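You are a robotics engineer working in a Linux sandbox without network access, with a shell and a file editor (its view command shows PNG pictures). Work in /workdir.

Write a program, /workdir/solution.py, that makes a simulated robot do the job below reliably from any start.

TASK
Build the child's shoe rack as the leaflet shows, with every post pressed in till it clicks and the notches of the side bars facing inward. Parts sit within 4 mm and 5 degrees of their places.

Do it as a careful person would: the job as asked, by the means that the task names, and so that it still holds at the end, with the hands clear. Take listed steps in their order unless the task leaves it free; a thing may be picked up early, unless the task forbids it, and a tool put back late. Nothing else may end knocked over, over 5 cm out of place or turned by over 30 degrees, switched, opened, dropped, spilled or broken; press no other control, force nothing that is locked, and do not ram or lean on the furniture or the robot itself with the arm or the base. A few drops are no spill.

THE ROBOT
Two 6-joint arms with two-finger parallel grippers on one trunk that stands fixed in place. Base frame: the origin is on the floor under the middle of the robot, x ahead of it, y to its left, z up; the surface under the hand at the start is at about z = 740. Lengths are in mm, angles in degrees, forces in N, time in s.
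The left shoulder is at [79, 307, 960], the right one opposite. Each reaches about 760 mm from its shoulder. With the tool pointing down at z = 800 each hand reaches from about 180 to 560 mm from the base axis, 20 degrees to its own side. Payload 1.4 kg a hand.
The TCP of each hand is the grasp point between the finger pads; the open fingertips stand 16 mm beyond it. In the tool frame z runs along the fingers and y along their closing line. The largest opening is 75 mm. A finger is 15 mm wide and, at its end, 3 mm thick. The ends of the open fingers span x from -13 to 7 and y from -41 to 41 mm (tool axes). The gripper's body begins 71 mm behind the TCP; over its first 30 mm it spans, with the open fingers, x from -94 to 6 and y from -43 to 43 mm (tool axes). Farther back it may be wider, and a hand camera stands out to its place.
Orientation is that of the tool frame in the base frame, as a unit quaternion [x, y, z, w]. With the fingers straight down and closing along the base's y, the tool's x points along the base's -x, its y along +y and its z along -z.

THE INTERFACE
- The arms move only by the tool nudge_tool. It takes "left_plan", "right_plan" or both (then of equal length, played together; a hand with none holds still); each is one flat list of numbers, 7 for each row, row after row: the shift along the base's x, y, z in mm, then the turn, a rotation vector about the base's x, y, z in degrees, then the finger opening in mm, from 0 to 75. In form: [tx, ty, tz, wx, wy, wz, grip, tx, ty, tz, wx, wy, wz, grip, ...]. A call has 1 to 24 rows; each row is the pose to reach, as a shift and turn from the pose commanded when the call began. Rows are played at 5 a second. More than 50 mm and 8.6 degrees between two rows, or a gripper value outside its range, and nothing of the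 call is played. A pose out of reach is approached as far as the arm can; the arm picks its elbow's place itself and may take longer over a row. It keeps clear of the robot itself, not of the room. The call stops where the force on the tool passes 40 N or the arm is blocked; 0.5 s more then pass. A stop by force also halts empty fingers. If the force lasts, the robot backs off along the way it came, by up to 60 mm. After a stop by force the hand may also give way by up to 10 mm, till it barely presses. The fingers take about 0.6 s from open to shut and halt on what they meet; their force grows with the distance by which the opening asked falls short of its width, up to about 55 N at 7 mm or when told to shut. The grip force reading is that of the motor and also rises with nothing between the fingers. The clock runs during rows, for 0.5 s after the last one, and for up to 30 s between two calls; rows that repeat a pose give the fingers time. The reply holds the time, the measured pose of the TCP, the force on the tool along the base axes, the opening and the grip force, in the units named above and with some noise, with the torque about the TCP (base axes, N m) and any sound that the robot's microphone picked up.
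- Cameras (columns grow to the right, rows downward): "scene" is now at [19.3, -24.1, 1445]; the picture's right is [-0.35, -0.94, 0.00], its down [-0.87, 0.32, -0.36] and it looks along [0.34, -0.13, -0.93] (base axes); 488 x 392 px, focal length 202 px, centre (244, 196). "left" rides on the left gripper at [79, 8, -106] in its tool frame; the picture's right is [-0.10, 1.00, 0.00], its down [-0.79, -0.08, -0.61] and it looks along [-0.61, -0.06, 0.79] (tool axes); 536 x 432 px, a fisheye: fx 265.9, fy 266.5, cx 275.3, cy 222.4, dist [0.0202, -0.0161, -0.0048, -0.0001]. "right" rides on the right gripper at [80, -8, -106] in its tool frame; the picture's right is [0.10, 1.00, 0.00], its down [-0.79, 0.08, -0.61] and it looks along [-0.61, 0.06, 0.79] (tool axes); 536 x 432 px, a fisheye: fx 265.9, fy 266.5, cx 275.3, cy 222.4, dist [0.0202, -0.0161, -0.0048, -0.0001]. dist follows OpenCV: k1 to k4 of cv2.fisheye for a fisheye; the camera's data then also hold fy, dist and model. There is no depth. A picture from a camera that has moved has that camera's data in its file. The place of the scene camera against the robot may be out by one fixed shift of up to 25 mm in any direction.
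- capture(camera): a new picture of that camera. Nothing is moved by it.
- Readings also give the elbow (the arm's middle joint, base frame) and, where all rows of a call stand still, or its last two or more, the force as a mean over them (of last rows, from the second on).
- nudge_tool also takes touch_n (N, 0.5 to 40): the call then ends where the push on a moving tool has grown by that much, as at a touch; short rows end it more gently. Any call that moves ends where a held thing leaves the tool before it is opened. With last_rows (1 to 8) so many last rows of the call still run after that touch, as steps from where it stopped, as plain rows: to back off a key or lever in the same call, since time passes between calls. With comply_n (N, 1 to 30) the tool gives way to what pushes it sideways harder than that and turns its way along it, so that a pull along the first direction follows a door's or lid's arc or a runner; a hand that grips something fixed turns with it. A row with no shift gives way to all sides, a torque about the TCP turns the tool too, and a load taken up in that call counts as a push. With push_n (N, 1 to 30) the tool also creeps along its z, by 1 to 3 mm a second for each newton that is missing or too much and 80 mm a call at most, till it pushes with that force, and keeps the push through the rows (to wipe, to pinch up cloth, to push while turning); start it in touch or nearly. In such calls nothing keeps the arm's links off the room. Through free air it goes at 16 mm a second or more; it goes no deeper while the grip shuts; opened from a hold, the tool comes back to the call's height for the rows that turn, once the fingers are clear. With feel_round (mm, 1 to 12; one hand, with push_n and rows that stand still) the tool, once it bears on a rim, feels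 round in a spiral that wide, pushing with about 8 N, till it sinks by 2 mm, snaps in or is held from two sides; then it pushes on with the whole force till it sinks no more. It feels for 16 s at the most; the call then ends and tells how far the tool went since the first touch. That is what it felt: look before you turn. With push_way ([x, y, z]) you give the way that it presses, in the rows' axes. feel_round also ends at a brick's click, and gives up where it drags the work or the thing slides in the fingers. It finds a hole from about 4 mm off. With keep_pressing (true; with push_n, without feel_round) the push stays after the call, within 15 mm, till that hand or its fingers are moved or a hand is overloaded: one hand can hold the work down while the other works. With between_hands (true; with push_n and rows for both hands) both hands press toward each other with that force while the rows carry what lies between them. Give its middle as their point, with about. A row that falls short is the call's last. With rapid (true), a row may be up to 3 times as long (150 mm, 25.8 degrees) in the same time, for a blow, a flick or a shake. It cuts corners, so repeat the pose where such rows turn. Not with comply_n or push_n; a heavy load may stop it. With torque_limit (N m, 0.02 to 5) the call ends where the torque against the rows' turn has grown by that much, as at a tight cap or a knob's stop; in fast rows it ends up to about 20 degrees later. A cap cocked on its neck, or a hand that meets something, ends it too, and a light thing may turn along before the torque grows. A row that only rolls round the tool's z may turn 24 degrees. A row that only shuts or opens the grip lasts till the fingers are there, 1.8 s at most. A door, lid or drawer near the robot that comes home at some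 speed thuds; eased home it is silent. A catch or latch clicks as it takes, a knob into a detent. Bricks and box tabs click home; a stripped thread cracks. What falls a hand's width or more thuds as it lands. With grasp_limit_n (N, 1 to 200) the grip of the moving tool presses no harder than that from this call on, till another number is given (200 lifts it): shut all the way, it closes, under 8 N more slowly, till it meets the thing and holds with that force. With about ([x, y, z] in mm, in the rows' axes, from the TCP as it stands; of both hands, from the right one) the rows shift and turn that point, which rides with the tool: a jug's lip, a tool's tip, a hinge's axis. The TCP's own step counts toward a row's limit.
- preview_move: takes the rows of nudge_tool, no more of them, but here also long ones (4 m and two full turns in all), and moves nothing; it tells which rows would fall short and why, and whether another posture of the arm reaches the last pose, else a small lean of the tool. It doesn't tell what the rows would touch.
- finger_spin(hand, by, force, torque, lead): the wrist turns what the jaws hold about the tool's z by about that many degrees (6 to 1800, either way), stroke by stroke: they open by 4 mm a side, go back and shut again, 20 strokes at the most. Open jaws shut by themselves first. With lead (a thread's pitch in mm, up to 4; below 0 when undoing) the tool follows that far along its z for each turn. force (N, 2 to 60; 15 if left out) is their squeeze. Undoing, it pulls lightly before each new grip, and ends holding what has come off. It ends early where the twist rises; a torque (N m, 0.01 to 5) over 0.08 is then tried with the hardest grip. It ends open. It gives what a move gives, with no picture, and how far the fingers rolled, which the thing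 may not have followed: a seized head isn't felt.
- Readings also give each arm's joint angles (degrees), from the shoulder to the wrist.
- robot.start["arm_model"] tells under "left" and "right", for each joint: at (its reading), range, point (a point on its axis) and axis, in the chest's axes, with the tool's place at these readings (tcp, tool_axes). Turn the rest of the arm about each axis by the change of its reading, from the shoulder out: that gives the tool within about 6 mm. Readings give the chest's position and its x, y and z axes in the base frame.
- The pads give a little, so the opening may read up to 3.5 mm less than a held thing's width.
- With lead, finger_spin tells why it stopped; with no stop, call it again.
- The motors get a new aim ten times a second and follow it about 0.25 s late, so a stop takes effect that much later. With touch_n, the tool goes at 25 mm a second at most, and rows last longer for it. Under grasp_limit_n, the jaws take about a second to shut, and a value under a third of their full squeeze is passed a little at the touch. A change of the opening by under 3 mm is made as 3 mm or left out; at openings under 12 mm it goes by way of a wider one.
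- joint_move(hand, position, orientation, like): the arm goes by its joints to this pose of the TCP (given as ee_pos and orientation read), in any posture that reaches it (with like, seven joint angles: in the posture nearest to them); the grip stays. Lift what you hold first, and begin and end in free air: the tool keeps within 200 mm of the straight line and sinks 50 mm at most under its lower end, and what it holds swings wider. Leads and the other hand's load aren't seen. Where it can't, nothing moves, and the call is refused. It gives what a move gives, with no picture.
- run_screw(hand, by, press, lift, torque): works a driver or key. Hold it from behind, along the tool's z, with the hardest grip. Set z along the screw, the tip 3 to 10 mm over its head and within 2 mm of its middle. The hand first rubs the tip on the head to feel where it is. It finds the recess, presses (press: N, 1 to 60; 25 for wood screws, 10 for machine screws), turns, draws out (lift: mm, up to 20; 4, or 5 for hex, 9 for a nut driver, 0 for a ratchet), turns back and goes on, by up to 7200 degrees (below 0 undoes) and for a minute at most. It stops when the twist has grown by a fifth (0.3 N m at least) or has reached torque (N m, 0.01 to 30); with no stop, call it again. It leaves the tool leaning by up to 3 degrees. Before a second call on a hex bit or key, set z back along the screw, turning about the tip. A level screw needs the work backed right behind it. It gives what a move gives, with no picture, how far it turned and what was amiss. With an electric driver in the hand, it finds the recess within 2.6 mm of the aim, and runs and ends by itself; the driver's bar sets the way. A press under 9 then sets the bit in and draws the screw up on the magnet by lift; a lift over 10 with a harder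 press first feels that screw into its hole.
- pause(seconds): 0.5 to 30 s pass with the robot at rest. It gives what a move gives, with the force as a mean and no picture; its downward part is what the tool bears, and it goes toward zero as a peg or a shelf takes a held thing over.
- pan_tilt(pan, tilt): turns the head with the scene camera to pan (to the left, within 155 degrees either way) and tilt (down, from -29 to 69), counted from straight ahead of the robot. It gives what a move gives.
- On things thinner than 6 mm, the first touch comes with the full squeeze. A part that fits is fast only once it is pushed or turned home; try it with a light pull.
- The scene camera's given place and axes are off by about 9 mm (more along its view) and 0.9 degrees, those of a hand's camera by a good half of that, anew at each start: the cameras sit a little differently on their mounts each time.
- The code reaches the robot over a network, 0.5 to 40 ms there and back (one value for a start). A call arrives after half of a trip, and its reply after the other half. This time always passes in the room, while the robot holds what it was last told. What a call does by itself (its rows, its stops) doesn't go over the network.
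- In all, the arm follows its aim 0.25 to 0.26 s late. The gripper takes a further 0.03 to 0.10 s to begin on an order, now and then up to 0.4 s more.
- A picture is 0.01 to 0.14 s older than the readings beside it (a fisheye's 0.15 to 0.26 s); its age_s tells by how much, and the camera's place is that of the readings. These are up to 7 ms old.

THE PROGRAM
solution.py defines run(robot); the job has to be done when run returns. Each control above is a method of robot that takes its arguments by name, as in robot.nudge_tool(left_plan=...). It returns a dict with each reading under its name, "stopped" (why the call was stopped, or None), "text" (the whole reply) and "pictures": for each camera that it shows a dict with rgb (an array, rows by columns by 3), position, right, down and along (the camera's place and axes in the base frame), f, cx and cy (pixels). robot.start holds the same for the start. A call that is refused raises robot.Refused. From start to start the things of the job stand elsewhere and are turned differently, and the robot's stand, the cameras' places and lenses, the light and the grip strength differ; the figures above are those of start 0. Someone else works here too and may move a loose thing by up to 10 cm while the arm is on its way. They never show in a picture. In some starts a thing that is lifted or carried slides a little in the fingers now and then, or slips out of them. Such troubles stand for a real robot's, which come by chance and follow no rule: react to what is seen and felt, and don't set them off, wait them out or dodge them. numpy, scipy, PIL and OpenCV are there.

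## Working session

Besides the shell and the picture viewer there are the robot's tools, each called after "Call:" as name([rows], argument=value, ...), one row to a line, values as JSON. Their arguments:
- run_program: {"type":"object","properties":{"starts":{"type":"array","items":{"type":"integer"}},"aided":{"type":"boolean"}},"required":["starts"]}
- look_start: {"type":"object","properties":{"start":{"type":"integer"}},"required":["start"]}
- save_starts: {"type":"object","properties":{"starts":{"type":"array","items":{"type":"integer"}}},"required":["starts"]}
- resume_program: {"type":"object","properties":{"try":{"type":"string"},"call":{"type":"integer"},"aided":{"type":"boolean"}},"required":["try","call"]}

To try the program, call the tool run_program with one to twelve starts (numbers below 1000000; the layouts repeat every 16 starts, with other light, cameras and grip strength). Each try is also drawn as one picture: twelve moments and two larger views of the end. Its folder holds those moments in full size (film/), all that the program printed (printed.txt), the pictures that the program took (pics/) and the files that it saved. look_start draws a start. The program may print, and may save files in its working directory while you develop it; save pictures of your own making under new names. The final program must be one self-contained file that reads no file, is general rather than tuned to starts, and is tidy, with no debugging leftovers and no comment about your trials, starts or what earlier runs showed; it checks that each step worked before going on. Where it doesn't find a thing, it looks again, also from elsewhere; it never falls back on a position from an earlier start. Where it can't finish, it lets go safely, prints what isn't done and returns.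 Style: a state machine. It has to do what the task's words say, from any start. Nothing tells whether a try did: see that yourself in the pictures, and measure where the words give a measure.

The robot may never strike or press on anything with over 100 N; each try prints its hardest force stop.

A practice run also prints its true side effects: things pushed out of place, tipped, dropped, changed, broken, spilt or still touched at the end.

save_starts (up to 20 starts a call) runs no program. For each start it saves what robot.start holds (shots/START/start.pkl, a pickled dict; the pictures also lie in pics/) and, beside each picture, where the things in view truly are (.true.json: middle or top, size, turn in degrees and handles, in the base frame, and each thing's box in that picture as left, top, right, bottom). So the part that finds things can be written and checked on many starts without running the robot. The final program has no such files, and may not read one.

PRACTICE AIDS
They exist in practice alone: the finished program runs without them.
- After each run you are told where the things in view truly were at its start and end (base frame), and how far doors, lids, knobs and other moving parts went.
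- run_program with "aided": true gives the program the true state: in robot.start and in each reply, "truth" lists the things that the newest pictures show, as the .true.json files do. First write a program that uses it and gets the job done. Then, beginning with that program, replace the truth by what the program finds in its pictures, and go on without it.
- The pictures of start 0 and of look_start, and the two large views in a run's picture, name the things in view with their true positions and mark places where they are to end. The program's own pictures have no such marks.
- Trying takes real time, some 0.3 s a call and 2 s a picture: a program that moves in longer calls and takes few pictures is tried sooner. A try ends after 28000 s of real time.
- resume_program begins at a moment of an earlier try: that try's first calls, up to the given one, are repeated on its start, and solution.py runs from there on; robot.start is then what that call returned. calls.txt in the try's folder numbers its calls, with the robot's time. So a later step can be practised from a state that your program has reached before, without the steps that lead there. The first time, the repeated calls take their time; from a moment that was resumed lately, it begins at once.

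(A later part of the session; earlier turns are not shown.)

View /workdir/v/a.png

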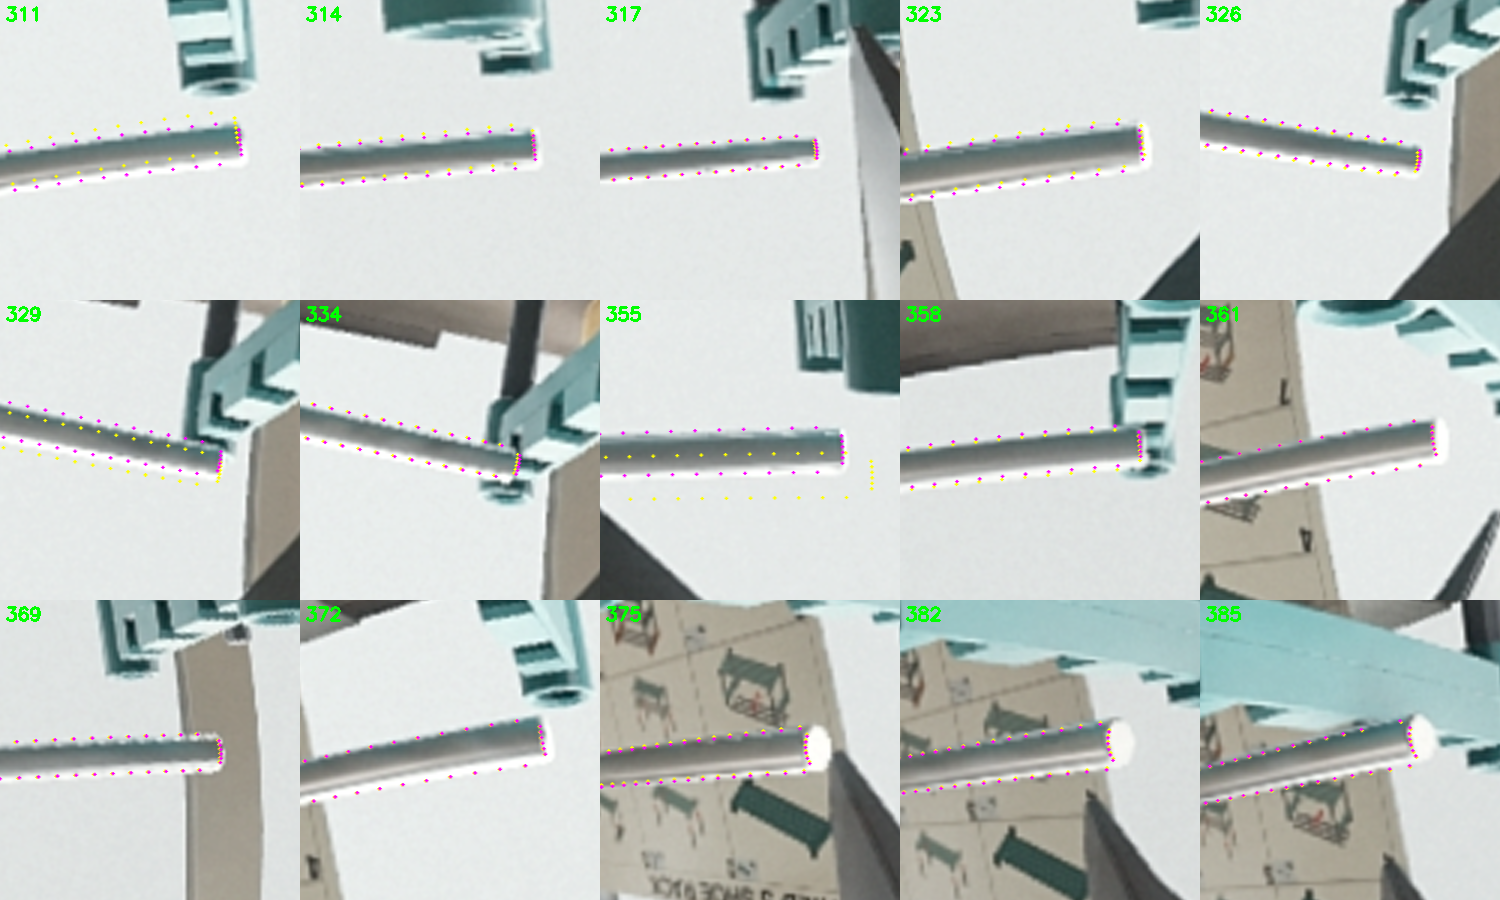

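```bash
cd /workdir/dev; grep "look #2[03] \|look #1[0-9] " ../runs/016_start4/trace.txt | cut -c1-250; python t34.py 16 20 23 295 343 418; python - <<'EOF'
import cv2
i=cv2.imread('/workdir/v/a.png'); print(i.shape)
cv2.imwrite('/workdir/v/a.png',i[:1296])
EOF
```

```text
    look #11 left 0.9s known 4 sh0:85/186 mi11:97/145 mi12:94/124 to13:98/107 | shelf [5.1 1.  0. ]
    look #14 left 1.9s known 14 to13:100/77 mi12:88/68 mi11:100/58 sh0:89/71 to14:99/139 po1:84/83 po5:96/72 po6:98/48 po4:92/50 po3:100/82 po9:83/53 po10:98/53 po8:61/54 po7:100/74 | shelf [ 1.2 -2.1  0. ]
    look #17 right 0.8s known 14 sh0:98/372 po1:72/65 to14:91/35 mi11:97/37 po3:100/16 po7:88/33 po6:100/16 to13:100/20 | shelf [-0.9 -4.  -0. ]
    look #20 right 1.3s known 21 sh0:99/300 ra2:69/121 ra15:90/98 ra16:88/99 ra17:74/99 ra18:79/99 ra19:86/98 ra20:77/88 | shelf [-1.6 -4.4 -0.2]
    look #23 right 0.4s known 21 ra2:58/126 sh0:98/358 mi11:90/145 ra16:78/100 to13:100/56 mi12:90/86 ra17:79/100 ra15:78/85 ra18:82/100 ra19:85/99 ra20:84/100 | shelf [-3.3 -5.3 -0.1]
20 21 sh0:99/300 ra2:69/121 ra15:91/96 ra16:93/98 ra17:91/98 ra18:84/99 ra19:93/97 ra20:88/89
23 21 ra2:58/126 sh0:98/358 mi11:90/145 ra16:80/99 to13:100/56 mi12:90/86 ra17:79/98 ra15:79/85 ra18:84/99 ra19:83/98 ra20:91/99
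295 21 ra2:51/148 sh0:70/220 mi12:0/12 ra19:81/69 ra16:95/74 ra17:88/58 ra15:88/68 ra20:83/46 ra18:100/37 po3:95/44 po5:100/35
343 21 ra2:46/71 ra16:85/82 ra18:97/65 ra15:87/52 ra17:85/48 ra20:59/71 po5:0/63 sh0:80/30
418 21 ra2:66/102 ra15:57/70 ra18:59/76 ra17:52/62 ra20:89/62 po5:100/45 sh0:93/71
(1944, 1608, 3)
```

View /workdir/v/a.png

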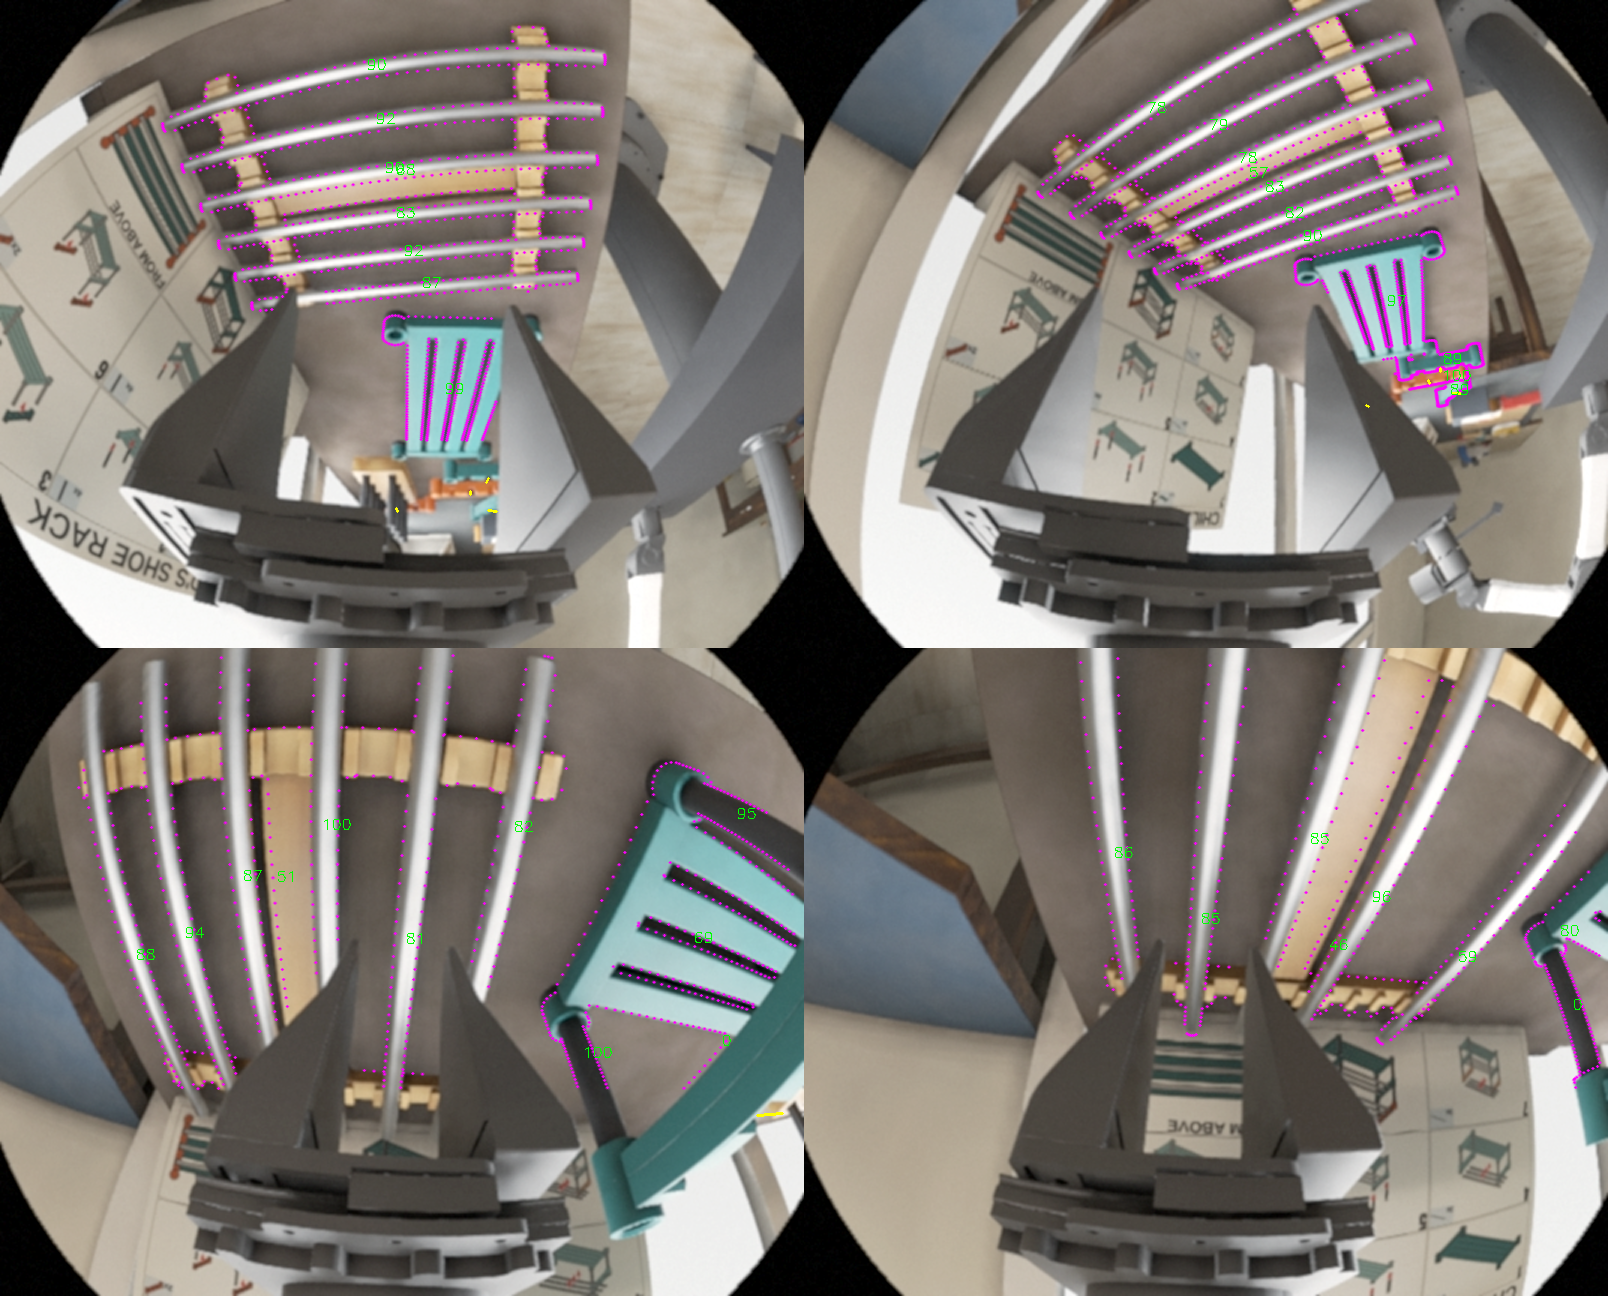

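```bash
cd /workdir/dev; cat > t43.py <<'EOF'
from common import *
run=int(sys.argv[1])
for n in map(int,sys.argv[2:]):
    job=snap(run,n); b=job.belief; h,p=picture(job.folder,n); t=job.move.part
    f0=job.sight.follow
    def show(tag): print('  %-16s'%tag,'part in tool',(inv(b.tool(h))@b.where(t))[:3,3],'shelf',b.shelf.pose[:3,3],'tool',b.tool(h)[:3,3],'sd',np.sqrt(np.diag(b.doubt(t,b.hand_moves(h)))[:3]))
    def follow(v,x):
        f=f0(v,x)
        if f: show(f'{x.kind.name[:6]}{b.things.index(x)} {f.share*100:.0f}/{f.count}')
        return f
    job.sight.follow=follow
    class R:
        def capture(s,camera): return {'pictures':{h:p}}
    job.robot=R(); print(n); show('before'); v=job.look(h)
EOF
python t43.py 16 295 343 418
```

```text
295
  before           part in tool [-47.59   4.46  63.48] shelf [441.39 -38.83 739.51] tool [ 418.15 -306.76  822.13] sd [1.3  1.19 1.82]
  rail h2 51/148   part in tool [-46.39   2.21  64.4 ] shelf [441.32 -38.99 739.51] tool [ 419.07 -304.94  822.85] sd [0.66 0.49 0.48]
  shelf0 70/220    part in tool [-46.05   2.6   63.4 ] shelf [440.77 -38.78 739.54] tool [ 419.51 -305.06  821.85] sd [0.51 0.47 0.46]
  middle12 0/12    part in tool [-46.05   2.6   63.4 ] shelf [440.77 -38.78 739.54] tool [ 419.51 -305.06  821.85] sd [0.51 0.47 0.46]
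  rail19 81/69     part in tool [-46.06   2.83  63.38] shelf [440.8  -38.78 739.54] tool [ 419.51 -305.16  821.82] sd [0.51 0.43 0.46]
  rail16 95/74     part in tool [-46.06   2.87  63.4 ] shelf [440.88 -38.76 739.53] tool [ 419.53 -305.13  821.8 ] sd [0.51 0.43 0.46]
  rail17 88/58     part in tool [-46.07   2.93  63.43] shelf [440.93 -38.76 739.52] tool [ 419.52 -305.15  821.81] sd [0.5  0.43 0.46]
  rail15 88/68     part in tool [-46.07   2.94  63.48] shelf [440.93 -38.77 739.52] tool [ 419.51 -305.15  821.85] sd [0.5  0.43 0.46]
  rail20 83/46     part in tool [-46.07   2.97  63.47] shelf [440.94 -38.76 739.52] tool [ 419.53 -305.18  821.83] sd [0.5  0.43 0.46]
  rail18 100/37    part in tool [-46.08   2.96  63.48] shelf [440.92 -38.76 739.52] tool [ 419.53 -305.19  821.84] sd [0.5  0.43 0.46]
  post3 95/44      part in tool [-46.05   2.96  63.4 ] shelf [440.81 -38.74 739.53] tool [ 419.56 -305.18  821.78] sd [0.49 0.43 0.46]
  post5 100/35     part in tool [-46.19   3.56  63.25] shelf [441.25 -37.63 739.51] tool [ 420.   -305.96  821.65] sd [0.49 0.41 0.46]
343
  before           part in tool [14.33  3.29 59.3 ] shelf [440.08 -38.51 739.48] tool [ 458.62 -425.98  818.9 ] sd [1.39 1.31 1.71]
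  rail h2 46/71    part in tool [14.33  3.29 59.3 ] shelf [440.08 -38.51 739.48] tool [ 458.62 -425.98  818.9 ] sd [1.39 1.31 1.71]
  rail16 85/82     part in tool [12.66 -0.88 58.51] shelf [439.56 -38.82 739.48] tool [ 457.04 -423.21  817.64] sd [1.32 0.65 1.63]
  rail18 97/65     part in tool [15.12 -1.46 59.65] shelf [439.42 -38.91 739.49] tool [ 458.41 -422.67  819.51] sd [1.08 0.62 1.32]
  rail15 87/52     part in tool [15.84 -1.66 59.42] shelf [439.31 -38.95 739.48] tool [ 458.9  -422.55  819.54] sd [0.92 0.54 1.22]
  rail17 85/48     part in tool [15.46 -1.84 59.49] shelf [439.24 -38.98 739.48] tool [ 458.54 -422.41  819.49] sd [0.9  0.52 1.18]
  rail20 59/71     part in tool [16.04 -1.84 59.71] shelf [439.24 -38.98 739.48] tool [ 458.91 -422.42  819.88] sd [0.77 0.51 1.05]
  post5 0/63       part in tool [16.04 -1.84 59.71] shelf [439.24 -38.98 739.48] tool [ 458.91 -422.42  819.88] sd [0.77 0.51 1.05]
  shelf0 27/48     part in tool [16.04 -1.84 59.71] shelf [439.24 -38.98 739.48] tool [ 458.91 -422.42  819.88] sd [0.77 0.51 1.05]
  shelf0 80/30     part in tool [16.12 -1.82 59.62] shelf [437.78 -32.63 739.49] tool [ 459.   -422.44  819.83] sd [0.75 0.51 1.02]
418
  before           part in tool [-48.39   1.03  62.93] shelf [440.71 -39.09 739.39] tool [ 415.23 -463.91  821.13] sd [1.4  1.34 1.67]
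  rail h2 66/102   part in tool [-45.48   0.84  64.27] shelf [440.47 -39.22 739.4 ] tool [ 417.16 -463.6   822.08] sd [0.81 0.57 0.5 ]
  rail15 57/70     part in tool [-45.41   0.3   63.89] shelf [440.45 -39.23 739.4 ] tool [ 417.24 -463.37  821.72] sd [0.78 0.48 0.5 ]
  rail18 59/76     part in tool [-45.4   0.3  64. ] shelf [440.46 -39.23 739.4 ] tool [ 417.25 -463.37  821.81] sd [0.77 0.48 0.5 ]
  rail17 52/62     part in tool [-45.51   0.42  64.27] shelf [440.48 -39.23 739.4 ] tool [ 417.18 -463.51  822.07] sd [0.75 0.48 0.49]
  rail20 89/62     part in tool [-45.5    0.43  64.33] shelf [440.51 -39.22 739.39] tool [ 417.23 -463.54  822.11] sd [0.73 0.48 0.49]
  post5 100/45     part in tool [-45.43   0.86  64.86] shelf [440.18 -38.75 739.42] tool [ 417.45 -464.02  822.56] sd [0.72 0.47 0.49]
  shelf0 93/71     part in tool [-45.44   0.94  65.07] shelf [440.2  -38.73 739.42] tool [ 417.48 -464.12  822.74] sd [0.69 0.46 0.49]
```

```bash
cd /workdir/runs/016_start4; ls | head; ls pics | tail -8; cat printed.txt | tail -20; python - <<'EOF'
import json,glob
for f in sorted(glob.glob('pics/*.true.json'),key=lambda f:int(f.split('/')[1].split('_')[0])):
    d=json.load(open(f)); d=d if isinstance(d,list) else d.get('things',d)
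    print(f,[(t['name'][:12],t.get('centre') or t.get('middle')) for t in d if 'holder' in t['name'] or 'shelf' in t['name']])
EOF
```

```text
calls.txt
film
film.png
over
pics
printed.txt
snaps
solution.py
trace.txt
656_right.json
656_right.png
659_left.json
659_left.png
662_left.json
662_left.png
665_left.json
665_left.png
right middle bar: stopped in row 6 (left hand): the arm was blocked; the commanded pose is now the measured one
lower far rail, fit: the rail and its seat are not seen well enough
lower middle rail, fit: the rail and its seat are not seen well enough
lower middle rail, secure: the rail has not sunk into its place
lower middle rail, pick: the fingers missed the rail
lower middle rail, pick: the fingers missed the rail
lower middle rail, fit: the rail doesn't go in
lower middle rail, fit: the rail and its seat are not seen well enough
lower middle rail, fit: the rail and its seat are not seen well enough
lower middle rail, fit: the rail doesn't go in
lower middle rail, fit: a move fell short
lower middle rail, fit: the rail and its seat are not seen well enough
lower middle rail, fit: the rail and its seat are not seen well enough
Not done: lower middle rail, lower near rail, upper far left post, upper far right post, upper near left post, upper near right post, left top bar, right top bar, upper far rail, upper middle rail, upper near rail
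calls 629 real 1523 {'preview_move': 243, 'preview_move n': 254, 'nudge_tool': 942, 'nudge_tool n': 254, 'capture': 203, 'capture n': 121}
```

```bash
cd /workdir/dev; cat > e5.py <<'EOF'
from ed import sub
sub('src/d_sight.py','elif fit and fit.count > 25 and fit.share < 0.35:','elif fit and fit.count > (90 if thing.kind is SHELF else 25) and fit.share < 0.35:')
sub('src/h_job.py',
('    def unsure(self, part):','    # Taking hold.'),
'''    def unsure(self, part, axes=slice(0, 2)):
        """How well the feet of a part are known against the shelf, in mm: sideways unless other axes are named."""
        T = self.belief.where(part)
        doubt = self.belief.doubt(part, self.belief.thing_moves(self.belief.shelf))
        return max(np.sqrt(np.diag(carried(doubt, T, at(*foot)))[axes].sum()) for foot in feet(part.kind, T))

    def watch(self, hand, part, place, **wishes):
        """The hand looks at the feet of a part from the side: along the jaws, if the other hand holds it."""
        T = self.belief.where(part)
        points = feet(part.kind, T)
        if part.kind is RAIL:
            points = points[[norm(points - self.belief.kin[hand].points[0]).argmin()]]
            points = np.vstack([points, points + 0.3 * (place[:3, 3] - points)])
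        points = np.vstack([points + rise * UP for rise in (-25, 0, 15)])
        across = self.belief.tool(part.hand)[:3, 1] if part.hand else np.cross(UP, T[:3, :3] @ part.kind.axis)
        return self.look_at(hand, points, 210, across=across, **wishes)

''',
('    def lies_in(self, seat):','    def press(self):'),
'''    def lies_in(self, seat):
        """Measures where a rail or bar lies; if that is not in its seat, it counts as a loose part again."""
        belief, part = self.belief, seat.part
        for rise, doubt in ((0, spread(2.5, 0.8)), (6, spread(6, 2.5))):
            belief.put(part, shifted(belief.shelf.pose @ seat.pose, rise * UP), doubt, belief.shelf)
            for hand in HANDS:
                self.look(hand)
            for hand in HANDS:
                if self.unsure(part, [2]) > 1.8 and part.misses < 2:
                    self.watch(hand, part, part.pose)
            if self.unsure(part, [2]) < 2.5:
                break
        else:
            self.write_off(part)
            return False
        place = belief.shelf.pose @ seat.pose
        if norm(self.misfit(part, place)).max() < 5.5:
            belief.put(part, place, spread([0.3, 0.8, 1.2], 0.2) if part.kind is RAIL else SEATED, belief.shelf)
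            return True
        seat.empty()
        part.base, part.built = None, False
        return False

''',
'''        self.take_hold(move)
        self.belief.hand_to(move.part, move.hand)
        self.arms[move.hand].withdraw(UP, HOVER)
''','''        self.take_hold(move)
        store = move.part.base
        self.belief.hand_to(move.part, move.hand)
        if store:
            self.unsettle(store, 0.6)
        self.arms[move.hand].withdraw(UP, HOVER)
''')
sub('dev/trace.py',
"    for t in [b.shelf] + ([job.move.part] if job.move else []):","    for t in [b.shelf] + ([job.move.part] if job.move else []) + ([b.things[2]] if job.seat.kind is RAIL else []):",
"NAMES = {'bottom shelf': SHELF,","NAMES = {'rail holder': HOLDER, 'bottom shelf': SHELF,",
"    cv2.imwrite(f'over/","    if s.robot.truth: pickle.dump(s.robot.truth, open(f'snaps/truth{n:03d}.pkl', 'wb'))\n    if p and p.built: log('       seat misfit', s.misfit(p, b.shelf.pose @ s.seat.pose).ravel(), 'unsure z %.2f' % s.unsure(p, [2]))\n    cv2.imwrite(f'over/")
EOF
python e5.py; grep -o '"name": "[^"]*"' ../shots/4/pics/*scene*.true.json | sort | uniq -c; cat fk.sh fs.sh; sed -n 1,200p fake.py
```

```text
      1 "name": "bottom shelf"
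      2 "name": "middle side bar"
      5 "name": "rack post"
      6 "name": "rack rail"
      2 "name": "top side bar"
#!/bin/bash
# fk.sh flip  (background, both cores)
export OMP_NUM_THREADS=1
python fake.py $1 0 1 2 3 4 5 6 7 > f0.txt 2>&1 & sleep 2; python fake.py $1 8 9 10 11 12 13 14 15 > f1.txt 2>&1; wait; ./fs.sh
cat /workdir/dev/f0.txt /workdir/dev/f1.txt | uniq -c | sed -e 's/Not done: \([^,]*\),.*/Not done: \1/' -e 's/Ppl[0-4] fl[0-4] //g' -e 's/Ppr[0-4] fr[0-4] //g' -e 's/Rpr[0-4] fr[0-4] //g' | grep -v "is built"
from common import *
import traceback
LAY=pickle.load(open('/workdir/dev/layouts.pkl','rb'))
class Fake:
    class Refused(Exception): pass
    def __init__(s,n):
        s.start=pickle.load(open(f'/workdir/shots/{n}/start.pkl','rb')); s.k={h:Kinematics(s.start,h) for h in HANDS}
        s.q={h:np.array(s.start[h+'_joint angles'])[JOINTS]*DEG for h in HANDS}; s.cmd={h:s.k[h].forward(s.q[h]) for h in HANDS}; s.w={h:75. for h in HANDS}; s.calls=s.pics=s.rows=0; s.pressing=False; s.worst=(99,); s.rng=np.random.default_rng(n)
    def preview_move(s,**kw): return {'text':'every row is in reach'}
    def capture(s,camera): s.pics+=1; return {'pictures':s.start['pictures']}
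    def nudge_tool(s,**kw):
        (k,plan),=kw.items(); h=k[:-5]; rows=np.reshape(plan,(-1,7)); s.calls+=1; s.rows+=len(rows); kin=s.k[h]; arm=s.job.arms[h]; last=s.cmd[h]; b=s.job.belief
        assert len(rows)<=24 and np.isfinite(rows).all()
        noise=s.rng.normal(0,.35,3)
        for r in rows:
            T=pose(expm(r[3:6]*DEG)@s.cmd[h][:3,:3],s.cmd[h][:3,3]+r[:3]+noise); d=between(last,T); last=T
            assert norm(d[:3])<50 and norm(d[3:])<8.6*DEG,d
            a=kin.inverse(T)
            if kin.margin(a)<-0.5 and (np.isnan(a).any() or np.minimum(a-kin.limits[:,0],kin.limits[:,1]-a).min()<0): print('   ROW OUT OF REACH',s.job.state,h,a/DEG); a=np.nan_to_num(a,nan=0)+np.isnan(a)*s.q[h]
            f=Arm.FRICTION+np.eye(6)[1]*.085*DEG*abs(kin.weight_torque(s.q[h])[1]); a=a-(arm.rest(s.q[h])-arm.middle-s.q[h])
            if not s.pressing: s.q[h]=np.clip(s.q[h],a-f,a+f)
            if s.job.room.low is not None and not s.pressing:
                m=s.job.move; ig=[m.part] if m and not m.part.hand==h else []
                c=s.job.room.clearance(h,s.q[h]+b.joint_error(h,s.q[h],arm.sides),s.w[h],None,ig)
                if c<s.worst[0]: s.worst=(round(float(c)),s.job.state,s.job.seat.name,h)
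        s.cmd[h]=last; g=rows[-1,6]
        if g>0: s.w[h]=g
        elif s.w[h]>28:
            p=s.job.move.part; y=np.abs(s.k[h].forward(s.q[h])[:3,1]@b.where(p)[:3,:3]); s.w[h]=(p.kind.width if p.kind.round or y[0]>y[2] else 25)-3
        r={'text':'','stopped':None}
        for h in HANDS:
            T=s.k[h].forward(s.q[h]); q=np.zeros(7); q[JOINTS]=s.q[h]/DEG
            r.update({h+'_joint angles':q,h+'_ee_pos':T[:3,3],h+'_orientation':Rotation.from_matrix(T[:3,:3]).as_quat(),h+'_grip_width':s.w[h]})
        return r
def run(n,flip=0,verbose=False,prepare=None):
    L=LAY[n]; rb=Fake(n); job=rb.job=Job(rb); b=job.belief; t0=time.time(); log=[]
    def discover(view,depths):
        if b.shelf.pose is None: b.put(b.shelf,L['shelf'],spread(1,.1))
        elif b.things[1].pose is None:
            for t,k in zip(b.things[1:3],('block','holder')):
                b.put(t,L[k],spread(1,.1)); kind,slots,d=STORES[t.kind]
                for p,x in zip(b.of(kind),slots[::-1]): b.put(p,t.pose@x,d,t)
            for p,x in zip(b.of(RAIL)[::-1],L['loose rails']): b.put(p,x,spread(1,.1))
            for kind,k in((MIDDLE_BAR,'middle'),(TOP_BAR,'top')):
                for i,(p,x) in enumerate(zip(b.of(kind),L[k])): b.put(p,x@turn('z',180*(flip>>i&1)),spread(1,.1))
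            if prepare: prepare(job)
    def follow(view,t):
        X=inv(b.camera(view.name))@b.where(t); P,o=job.sight.outline(view,t.kind,X,job.sight.surroundings(view.name,thing=t))
        if len(P)<12: return
        uv,nn,mv=view.linearise(X,P,o); J=(nn[:,None]@mv)[:,0]; H=J.T@J*4*min(1,80/len(J)); H=np.linalg.inv(np.eye(6)+H@(spread([.9,.9,.3],.15) if t.kind is RAIL else spread(.2,.15)))@H
        b.observe_thing(view.name,t,Fit(X,H,np.zeros(6),1,len(P))); t.seen+=1
    job.sight.discover=discover; job.sight.follow=follow; job.sight.back_of_table=lambda v:L['wall']; job.sight.find_fingers=lambda h,v:True
    for a in job.arms.values():
        def press(q,p,f,a=a): rb.pressing=True; Arm.press(a,q,p,f); a.clicks+=1
        def relax(q,a=a): Arm.relax(a,q); rb.pressing=False
        a.press,a.relax=press,relax
    for name in 'survey choose search pick carry hand_over set_down fit secure press inspect recover finish'.split():
        def wrap(name=name,f=getattr(job,name)):
            job.state=name; t=time.time(); m=job.move
            if name in('pick','hand_over','set_down','fit'): log.append((m.part.kind.name[0].upper() if name=='pick' else '')+name[0]+m.hand[0]+('%.0f'%m.cost if name in('pick','fit') else ''))
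            r=f()
            if verbose: print('  ',job.seat.name,name,'%.1fs'%(time.time()-t),rb.calls,rb.pics,job.move and (job.move.hand,round(job.move.cost,1),job.move.tool[:3,3],job.move.tool[:3,2]))
            return r
        setattr(job,name,wrap)
    try: job.run()
    except Exception: traceback.print_exc()
    print(f'L{n}',f'{time.time()-t0:.0f}s calls',rb.calls,'pics',rb.pics,'rows',rb.rows,'worst',rb.worst,' '.join(log),flush=True)
    return job
if __name__=='__main__':
    for a in sys.argv[2:]: run(int(a),int(sys.argv[1][0]),'v' in sys.argv[1])
```

```bash
cd /workdir; ls runs/016_start4/snaps | grep "state2[89]"; ./mk.sh /workdir/runs/016_start4/snaps/state290_choose.pkl; grep -n "^29[01]\|^ *29[01]" runs/016_start4/calls.txt | cut -c1-100; sed -n 1,3p runs/016_start4/calls.txt | cut -c1-200; wc -l runs/016_start4/calls.txt; cd dev; python fake.py 0 4 2>&1 | tail -3
```

```text
state290_choose.pkl
state290_pick.pkl
290:290 334.6 s capture
291:291 335.6 s preview_move
1 0.1 s preview_move
2 2.2 s nudge_tool
3 2.3 s preview_move
629 runs/016_start4/calls.txt
The rack is built.
L4 61s calls 275 pics 119 rows 2606 worst (1, 'pick', 'upper middle rail', 'right') Ppl1 fl1 Ppl7 hl fr0 Ppl0 fl0 Ppl1 fl1 Mpl5 fl1 Mpl6 sl Mpl1 fl0 Rpr3 fr1 Rpr2 fr0 Rpr2 fr1 Ppl2 fl1 Ppl7 hl fr0 Ppl1 fl0 Ppl3 fl2 Tpl1 fl0 Tpl10 hl fr0 Rpr7 fr3 Rpr7 fr3 Rpr6 fr2
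```

```bash
cd /workdir/dev; (OMP_NUM_THREADS=1 nice -n 19 python fake.py 3 15 0 1 2 3 5 7 9 11 4 6 8 12 13 > f0.txt 2>&1 &) ; echo started
```

```text
started
```

Call:
resume_program(try="016_start4", call=290, aided=true)

```text
start 4: the program ran to its end; ended at 846 s after 443 calls; force stops 0; side effects: none; picture: runs/017_start4/film.png
truly, at the start (base frame, mm): bottom shelf middle [447.0, -34.0, 753.0], turned -98.0 degrees; middle side bar middle [379.0, 434.0, 760.0], turned 153.0 degrees; middle side bar middle [388.0, 208.0, 760.0], turned 83.0 degrees; rack rail middle [475.0, -259.0, 758.0], turned 0.0 degrees; rack rail middle [475.0, -299.0, 758.0], turned 0.0 degrees; rack rail middle [475.0, -339.0, 758.0], turned 0.0 degrees; top side bar middle [421.0, 300.0, 759.0], turned -93.0 degrees; top side bar middle [590.0, 407.0, 759.0], turned -93.0 degrees; rack rail middle [475.0, -379.0, 758.0], turned 0.0 degrees; rack rail middle [475.0, -419.0, 758.0], turned 0.0 degrees; rack rail middle [475.0, -459.0, 758.0], turned 0.0 degrees; rack post middle [566.0, 336.0, 807.0], turned -90.0 degrees; rack post middle [566.0, 286.0, 807.0], turned -90.0 degrees; rack post middle [566.0, 236.0, 807.0], turned -90.0 degrees; rack post middle [566.0, 186.0, 807.0], turned -90.0 degrees; rack post middle [616.0, 336.0, 807.0], turned -90.0 degrees
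truly, at the end (base frame, mm): bottom shelf middle [447.0, -34.0, 753.0], turned -98.0 degrees; middle side bar middle [425.0, -187.0, 868.0], turned 81.0 degrees; middle side bar middle [470.0, 119.0, 868.0], turned -99.0 degrees; rack rail middle [474.0, -254.0, 758.0], turned 1.0 degrees; rack rail middle [487.0, -39.0, 874.0], turned 82.0 degrees; rack rail middle [475.0, -333.0, 758.0], turned 1.0 degrees; top side bar middle [469.0, 120.0, 989.0], turned -99.0 degrees; top side bar middle [590.0, 412.0, 759.0], turned -101.0 degrees; rack rail middle [475.0, -373.0, 758.0], turned 1.0 degrees; rack rail middle [447.0, -33.0, 874.0], turned 82.0 degrees; rack rail middle [408.0, -27.0, 874.0], turned 82.0 degrees; rack post middle [541.0, 109.0, 807.0], turned -54.0 degrees; rack post middle [496.0, -198.0, 807.0], turned 126.0 degrees; rack post middle [399.0, 130.0, 807.0], turned -85.0 degrees; rack post middle [354.0, -177.0, 807.0], turned -158.0 degrees; rack post middle [541.0, 109.0, 929.0], turned -114.0 degrees
lower middle rail, secure: the rail has not sunk into its place
lower middle rail, secure: the rail has not sunk into its place
right top bar, pick: the top bar is not where it was
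right top bar, set_down: the left arm finds no free way
right top bar, set_down: the left arm finds no free way
right top bar, set_down: the left arm finds no free way
right top bar, set_down: the left arm finds no free way
right top bar, set_down: the left arm finds no free way
right top bar, set_down: the left arm finds no free way
right top bar, set_down: the left arm finds no free way
right top bar, set_down: the left arm finds no free way
right top bar, set_down: the left arm finds no free way
right top bar, set_down: the left arm finds no free way
Not done: right top bar, upper far rail, upper middle rail, upper near rail
calls 733 real 1411 {'preview_move': 172, 'preview_move n': 183, 'nudge_tool': 907, 'nudge_tool n': 183, 'capture': 132, 'capture n': 77}
```

```bash
cd /workdir; grep -v "^      #" runs/017_start4/trace.txt | sed -e 's/known 21//' -e 's/ po[0-9]*:[0-9/]*//g' | cut -c1-230 | sed -n 1,125p
```

```text
#290 choose: left middle bar 
#290 pick: lower far rail ('right', 2.4, array([ 417.2, -302.5,  764.6]), array([ 0.,  0., -1.]))
    look #295 right 0.3s  ra2:51/144 sh0:71/218 ra19:81/68 ra16:93/73 ra17:88/58 ra15:87/67 ra20:83/46 ra18:100/40 | shelf [-5.8 -3.8 -0.5]; rail [-8.5 -4.1  0.7]
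#305 carry: lower far rail 
#305 fit: lower far rail ('right', 1.1, array([472.7, -93. , 877.3]), array([ 0.3, -0. , -1. ]))
    look #312 right 0.2s  sh0:100/274 mi12:100/30 ra19:96/24 | shelf [-6.7 -3.8 -0.5]; rail [-5.2 -9.6 -0.4]
       misfit [  0.6   2.  -38.5  -4.8   3.1 -25.9] unsure 4.15
    look #315 left 0.4s  sh0:93/344 ra2:56/64 mi11:97/89 mi12:82/137 ra19:83/70 to14:87/47 ra20:89/87 ra18:83/41 to13:100/29 | shelf [-6.  -4.1 -0.5]; rail [-4.1 -8.1 -3. ]
       misfit [  0.2   1.1 -35.1  -5.2   2.2 -24. ] unsure 1.19
       hovered [ -1.4   0.  -21.8  -0.8  -0.  -23.2]
    look #320 left 0.4s  sh0:86/359 ra2:53/60 mi11:98/88 mi12:91/126 ra19:87/68 to14:96/46 ra20:92/78 ra18:72/36 to13:100/30 | shelf [-5.7 -4.2 -0.5]; rail [-3.6 -8.3 -2. ]
       misfit [ -0.9   0.7 -22.8  -0.6   0.6 -22.4] unsure 1.32
       hovered [ -0.9   0.7 -22.8  -0.6   0.6 -22.4]
    look #323 left 0.4s  sh0:91/360 ra2:33/45 mi11:97/92 mi12:89/116 ra19:75/61 to14:94/47 ra20:82/73 ra18:69/35 to13:100/30 | shelf [-5.3 -4.5 -0.5]; rail [-3.7 -8.   0.4]
       misfit [  1.    0.9  -4.2  -1.5   1.3 -10. ] unsure 3.39
    look #326 right 0.2s  sh0:100/269 mi12:95/21 ra19:100/26 | shelf [-5.6 -5.1 -0.5]; rail [ -3.6 -12.3  -1.7]
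       misfit [ -0.5   3.4 -14.6  -4.7   4.1 -19.3] unsure 2.84
       hovered [ -0.8   1.  -19.9  -1.2   1.  -20.2]
    look #331 left 0.4s  sh0:89/359 ra2:48/56 mi11:99/87 mi12:93/123 ra19:71/66 to14:94/48 to13:100/31 ra20:92/76 ra18:67/36 | shelf [-5.4 -4.6 -0.5]; rail [-4.  -7.8  0.9]
       misfit [ -1.5  -0.1 -17.1  -0.5  -0.1 -23.9] unsure 1.46
       hovered [ -1.5  -0.1 -17.1  -0.5  -0.1 -23.9]
    look #334 left 0.4s  sh0:89/361 ra2:26/46 mi11:100/91 mi12:92/114 ra19:79/56 to14:96/47 to13:100/31 ra20:83/72 ra18:69/36 | shelf [-5.2 -4.6 -0.5]; rail [-4.4 -7.9  0.6]
       misfit [ 0.8  0.6 -4.  -3.5  1.3 -0.6] unsure 3.44
#334 secure: lower far rail 
    look #339 left 0.4s  sh0:90/362 ra2:25/81 mi11:97/92 mi12:92/134 ra19:78/69 to14:87/47 to13:100/32 ra20:84/77 ra18:73/45 ra17:7/14 | shelf [-5.2 -4.6 -0.6]; rail [-4.  -7.1  0.2]
       seat misfit [-2.   0.1 -1.8 -1.7  0.1 -1.9] unsure z 2.21
    look #340 right 0.2s  sh0:97/285 mi12:100/51 ra19:92/63 | shelf [-5.1 -4.6 -0.6]; rail [-4.9 -8.8  0.6]
       seat misfit [-0.1  1.8 -3.  -1.6  2.  -1.6] unsure z 1.44
#340 choose: lower far rail 
#340 pick: lower middle rail ('right', 1.7, array([ 462.6, -423.5,  762.7]), array([ 0.3,  0. , -0.9]))
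    look #343 right 0.2s  ra2:48/122 ra16:90/78 ra18:95/63 ra15:91/57 ra20:62/71 ra17:85/52 sh0:92/49 | shelf [-6.1 -4.5 -0.5]; rail [-9.2 -5.3  0.3]
#351 carry: lower middle rail 
#351 fit: lower middle rail ('right', 0.2, array([440.4, -44.6, 875.6]), array([ 0.1,  0.3, -0.9]))
    look #354 right 0.3s  sh0:93/184 ra16:100/31 ra19:86/59 mi11:82/45 to13:100/27 | shelf [-4.9 -4.8 -0.5]; rail [-4.2 -6.   0.1]
       misfit [  2.4   2.9 -37.3   1.    3.2 -37.9] unsure 2.86
    look #357 left 0.3s  mi11:70/92 sh0:100/28 to14:83/112 ra16:87/61 to13:81/48 ra19:80/71 | shelf [-4.9 -5.1 -0.5]; rail [-4.6 -6.9 -0.3]
       misfit [  2.8   3.6 -39.    1.5   3.8 -35.3] unsure 0.73
       hovered [  0.8   0.7 -22.    1.1   0.7 -22.9]
    look #360 left 0.3s  mi11:62/79 sh0:7/27 to14:88/111 ra16:94/34 to13:73/48 ra19:100/33 | shelf [-4.9 -4.9 -0.5]; rail [-5.  -6.2 -0.6]
       misfit [  1.2   1.2 -22.3   1.8   1.2 -19.4] unsure 0.82
       hovered [ -0.   -0.6 -20.    0.9  -0.7 -20.5]
    look #365 left 0.3s  mi11:62/86 sh0:93/28 to14:89/111 to13:81/48 ra19:73/26 ra16:77/53 | shelf [-5.7 -4.6 -0.5]; rail [-4.  -6.4  5.2]
       misfit [-0.9  0.6 -6.1 -1.7  0.7 -7.1] unsure 2.96
    look #368 right 0.2s  sh0:99/216 ra16:100/24 ra19:94/51 to13:100/27 mi11:82/34 | shelf [-4.5 -5.5 -0.5]; rail [-4.5 -7.2  2.6]
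       misfit [ -0.7   0.7 -16.7  -0.4   0.6 -19.4] unsure 2.31
       hovered [  0.4  -0.4 -20.6  -0.2  -0.3 -20.5]
    look #371 left 0.3s  mi11:72/78 sh0:100/28 to14:88/111 ra16:95/43 to13:79/48 ra19:97/29 | shelf [-5.3 -4.7 -0.5]; rail [-5.5 -6.4 -0.7]
       misfit [  0.6   0.5 -19.9   0.6   0.6 -11.5] unsure 0.92
       hovered [  0.6   0.5 -19.9   0.6   0.6 -11.5]
    look #374 left 0.3s  mi11:61/87 sh0:100/28 to14:86/111 to13:79/48 ra19:73/26 ra16:100/24 | shelf [-5.9 -4.5 -0.5]; rail [-4.8 -6.2 -0.8]
       misfit [-0.4  0.6 -0.2 -0.8  0.7 -1.2] unsure 2.99
#374 secure: lower middle rail 
    look #379 left 0.3s  mi11:67/87 sh0:100/28 to14:89/111 to13:81/48 ra19:97/36 ra16:72/64 | shelf [-5.9 -4.5 -0.5]; rail [-3.7 -5.7  4.7]
       seat misfit [-1.8  0.1 -6.  -1.7  0.1 -6.2] unsure z 1.14
    look #380 right 0.3s  sh0:97/214 ra16:85/78 ra19:74/50 mi11:93/45 to13:100/34 to14:95/19 | shelf [-5.6 -4.5 -0.5]; rail [-5.2 -8.7  4.9]
       seat misfit [ 0.5  3.  -6.4 -0.4  3.1 -6.4] unsure z 0.90
  TROUBLE the rail has not sunk into its place
#380 recover: lower middle rail 
#380 choose: lower middle rail 
#380 pick: lower middle rail ('right', 2.1, array([441. , -47. , 883.3]), array([ 0. ,  0.3, -0.9]))
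    look #383 right 0.3s  sh0:97/196 ra16:82/80 mi11:89/47 ra19:94/50 to13:100/37 to14:95/22 | shelf [-5.2 -4.6 -0.5]; rail [ -5.7 -12.5   4.9]
#389 carry: lower middle rail 
#389 fit: lower middle rail ('right', 0.3, array([441.5, -43. , 876.1]), array([ 0. ,  0.3, -0.9]))
    look #392 right 0.2s  sh0:97/183 ra16:100/30 ra19:84/57 to13:100/30 mi11:75/51 | shelf [-5.1 -4.9 -0.5]; rail [ -5.8 -14.7   4.9]
       misfit [ -1.4   3.6 -39.8  -2.5   3.8 -38.9] unsure 3.43
    look #395 left 0.3s  mi11:68/93 sh0:100/27 to14:90/111 ra16:86/65 to13:80/46 ra19:80/69 | shelf [-5.1 -4.7 -0.5]; rail [-4.8 -6.1 -0.3]
       misfit [ -2.5  -4.7 -34.3  -3.3  -4.6 -33.9] unsure 0.71
       hovered [  1.6  -1.2 -20.6   1.2  -1.1 -21.1]
    look #400 left 0.3s  mi11:73/70 sh0:100/27 to14:86/111 to13:78/46 ra16:76/33 ra19:97/34 | shelf [-5.3 -4.7 -0.5]; rail [-5.7 -6.4 -1. ]
       misfit [  1.9  -0.4 -20.7   1.7  -0.3 -18.4] unsure 0.89
       hovered [  1.9  -0.4 -20.7   1.7  -0.3 -18.4]
    look #403 left 0.3s  mi11:63/87 sh0:100/29 to14:86/111 to13:89/47 ra16:100/24 ra19:77/26 | shelf [-4.8 -4.4 -0.5]; rail [-6.3 -5.8  0.3]
       misfit [ 1.3 -0.7 -2.3  0.4 -0.5 -3.3] unsure 2.98
#403 secure: lower middle rail 
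    look #408 left 0.3s  mi11:57/87 sh0:100/28 to14:89/112 to13:82/49 ra16:72/64 ra19:83/35 | shelf [-5.2 -4.3 -0.5]; rail [-3.9 -6.5  5.1]
       seat misfit [-2.   0.1 -6.9 -1.8  0.1 -6.3] unsure z 1.14
    look #409 right 0.2s  sh0:97/192 ra16:82/80 ra19:98/52 mi11:98/47 to13:100/35 to14:95/21 | shelf [-4.9 -4.3 -0.5]; rail [-5.3 -9.   5.4]
       seat misfit [-0.2  2.5 -7.2 -0.2  2.5 -6.5] unsure z 0.89
  TROUBLE the rail has not sunk into its place
#409 recover: lower middle rail 
#409 choose: lower middle rail 
#409 pick: lower middle rail ('right', 2.5, array([440.8, -46.2, 883.6]), array([ 0.3,  0.3, -0.9]))
    look #412 right 0.2s  sh0:98/240 ra16:84/79 mi11:89/53 ra19:90/50 to14:97/31 to13:95/39 | shelf [-5.4 -4.3 -0.5]; rail [ -7.6 -13.1   5.3]
#420 carry: lower middle rail 
#420 fit: lower middle rail ('right', 1.0, array([441.4, -42. , 876. ]), array([ 0. ,  0.3, -0.9]))
    look #423 right 0.4s  sh0:97/179 ra16:100/29 ra19:85/61 to13:100/29 mi11:85/52 | shelf [-5.3 -4.6 -0.5]; rail [ -7.2 -20.8   3.1]
       misfit [  0.2   5.1 -35.7   2.3   4.9 -41.5] unsure 3.46
    look #426 left 0.5s  sh0:92/136 ra2:42/144 mi11:82/90 mi12:95/155 ra19:100/85 ra16:77/78 ra20:92/86 ra18:85/47 ra17:76/50 ra15:86/80 | shelf [-5.6 -4.6 -0.5]; rail [ -7.2 -19.5  -0.1]
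       misfit [ -0.4   4.  -34.1   2.4   3.6 -34.7] unsure 3.27
    look #429 left 0.4s  sh0:98/132 ra2:30/149 mi11:76/117 mi12:93/132 ra16:82/99 ra19:81/90 ra20:92/75 ra18:100/31 ra17:93/41 ra15:100/36 | shelf [-5.5 -4.5 -0.5]; rail [-5.  -5.5 -1.2]
       misfit [ -2.9  -8.8 -34.5   0.5  -9.3 -34.2] unsure 0.74
       hovered [ -0.6   0.5 -21.1  -1.1   0.5 -20.9]
    look #432 left 0.3s  sh0:74/133 ra2:34/151 mi11:58/113 mi12:89/122 ra16:93/59 ra19:88/43 ra20:92/75 ra18:83/30 ra17:90/42 ra15:100/36 | shelf [-5.5 -4.2 -0.5]; rail [-6.4 -5.8 -1.8]
       misfit [ -0.6   1.6 -20.9  -0.9   1.6 -18.6] unsure 0.84
       hovered [ -0.1   0.3 -19.8  -1.6   0.5 -19.3]
    look #439 left 0.4s  sh0:97/133 ra2:32/149 mi11:85/121 mi12:94/127 ra16:95/77 ra19:66/29 ra20:92/75 ra18:100/29 ra17:98/40 ra15:100/34 | shelf [-5.7 -4.5 -0.6]; rail [-5.1 -6.   6.3]
       misfit [ -0.9   0.4  -5.4  -1.7   0.5 -10.3] unsure 1.78
    look #442 right 0.2s  sh0:96/219 ra16:100/26 ra19:89/53 to13:100/27 mi11:89/37 | shelf [-5.2 -5.2 -0.6]; rail [-4.3 -7.4  4.3]
       misfit [ -1.7   1.2 -18.7  -1.3   1.2 -25.1] unsure 1.69
       hovered [  0.5  -0.7 -18.5   0.3  -0.7 -17.7]
    look #449 left 0.4s  sh0:95/132 ra2:30/149 mi11:84/113 mi12:93/123 ra16:88/94 ra20:92/76 ra18:100/29 ra17:93/41 ra15:100/34 | shelf [-5.4 -4.3 -0.6]; rail [-5.7 -6.6  1.5]
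       misfit [  0.6   0.1 -16.5   1.    0.2  -9.6] unsure 0.96
       hovered [  0.6   0.1 -16.5   1.    0.2  -9.6]
    look #452 left 0.4s  sh0:95/133 ra2:26/150 mi11:85/122 mi12:91/130 ra16:82/44 ra19:97/38 ra20:89/76 ra18:100/29 ra17:92/40 ra15:100/34 | shelf [-5.4 -4.2 -0.6]; rail [-5.7 -5.9 -2.4]
       misfit [-0.  -0.3  1.9  1.2 -0.5 -0.3] unsure 2.95
#452 secure: lower middle rail 
    look #457 left 0.4s  sh0:96/133 ra2:29/149 mi11:85/120 mi12:93/126 ra16:81/47 ra19:100/46 ra20:87/76 ra18:100/29 ra17:93/41 ra15:100/34 | shelf [-5.5 -4.1 -0.6]; rail [-6.4 -6.1 -2.5]
       seat misfit [ 0.6 -0.1  1.7  0.   0.   0.2] unsure z 1.35
    look #458 right 0.3s  sh0:97/188 ra16:82/80 ra19:98/50 mi11:100/43 to13:83/41 to14:100/18 | shelf [-5.4 -4.2 -0.6]; rail [-6.1 -7.6 -2.7]
       seat misfit [0.3 1.3 1.9 0.  1.4 0.3] unsure z 0.91
#458 choose: lower middle rail 
#458 pick: lower near rail ('right', 1.6, array([ 465. , -465.9,  764.2]), array([-0.,  0., -1.]))
    look #461 right 0.2s  ra2:56/154 ra15:53/66 ra18:64/66 ra17:50/62 ra20:86/59 sh0:94/35 | shelf [-5.8 -3.9 -0.7]; rail [-9.2 -3.3  0.4]
#467 carry: lower near rail 
#467 fit: lower near rail ('right', 0.9, array([399.8, -36. , 876.9]), array([ 0.3, -0. , -1. ]))
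    look #474 right 0.4s  sh0:97/191 ra15:100/24 ra19:96/70 ra16:100/48 mi11:100/17 | shelf [-6.8 -3.1 -0.7]; rail [-6.8 -8.   1.9]
       misfit [  0.5   6.7 -44.    0.3   7.1 -28.9] unsure 3.83
    look #477 left 0.4s  sh0:88/164 ra2:39/49 mi11:80/87 mi12:96/116 to13:83/139 to14:94/111 ra16:94/35 ra15:77/65 ra20:87/61 ra18:85/26 ra17:65/23 | shelf [-6.8 -4.  -0.7]; rail [-4.9 -5.4 -1.4]
       misfit [ -2.9   3.6 -33.3  -0.1   3.2 -31. ] unsure 0.93
       hovered [ -0.8   0.3 -20.8  -2.    0.5 -20.3]
    look #480 left 0.5s  sh0:74/180 ra2:39/51 mi11:72/94 to13:88/139 mi12:97/101 to14:91/111 ra15:96/47 ra16:91/33 ra20:89/61 ra18:71/28 ra17:65/23 | shelf [-6.9 -4.3 -0.7]; rail [-6.1 -4.4 -1.2]
       misfit [ -0.5   1.  -22.9  -2.3   1.3 -17.8] unsure 0.95
       hovered [  0.2  -0.5 -23.1  -0.4  -0.5 -23.4]
    look #485 left 0.4s  sh0:93/178 ra2:42/52 mi11:65/110 to13:85/139 mi12:99/113 to14:95/111 ra15:91/35 ra19:92/25 ra20:89/61 ra18:75/28 ra17:61/23 | shelf [-7.3 -4.1 -0.7]; rail [-5.1 -6.  -2.8]
       misfit [-2.5 -0.2  1.  -3.2 -0.  -4.6] unsure 3.12
```

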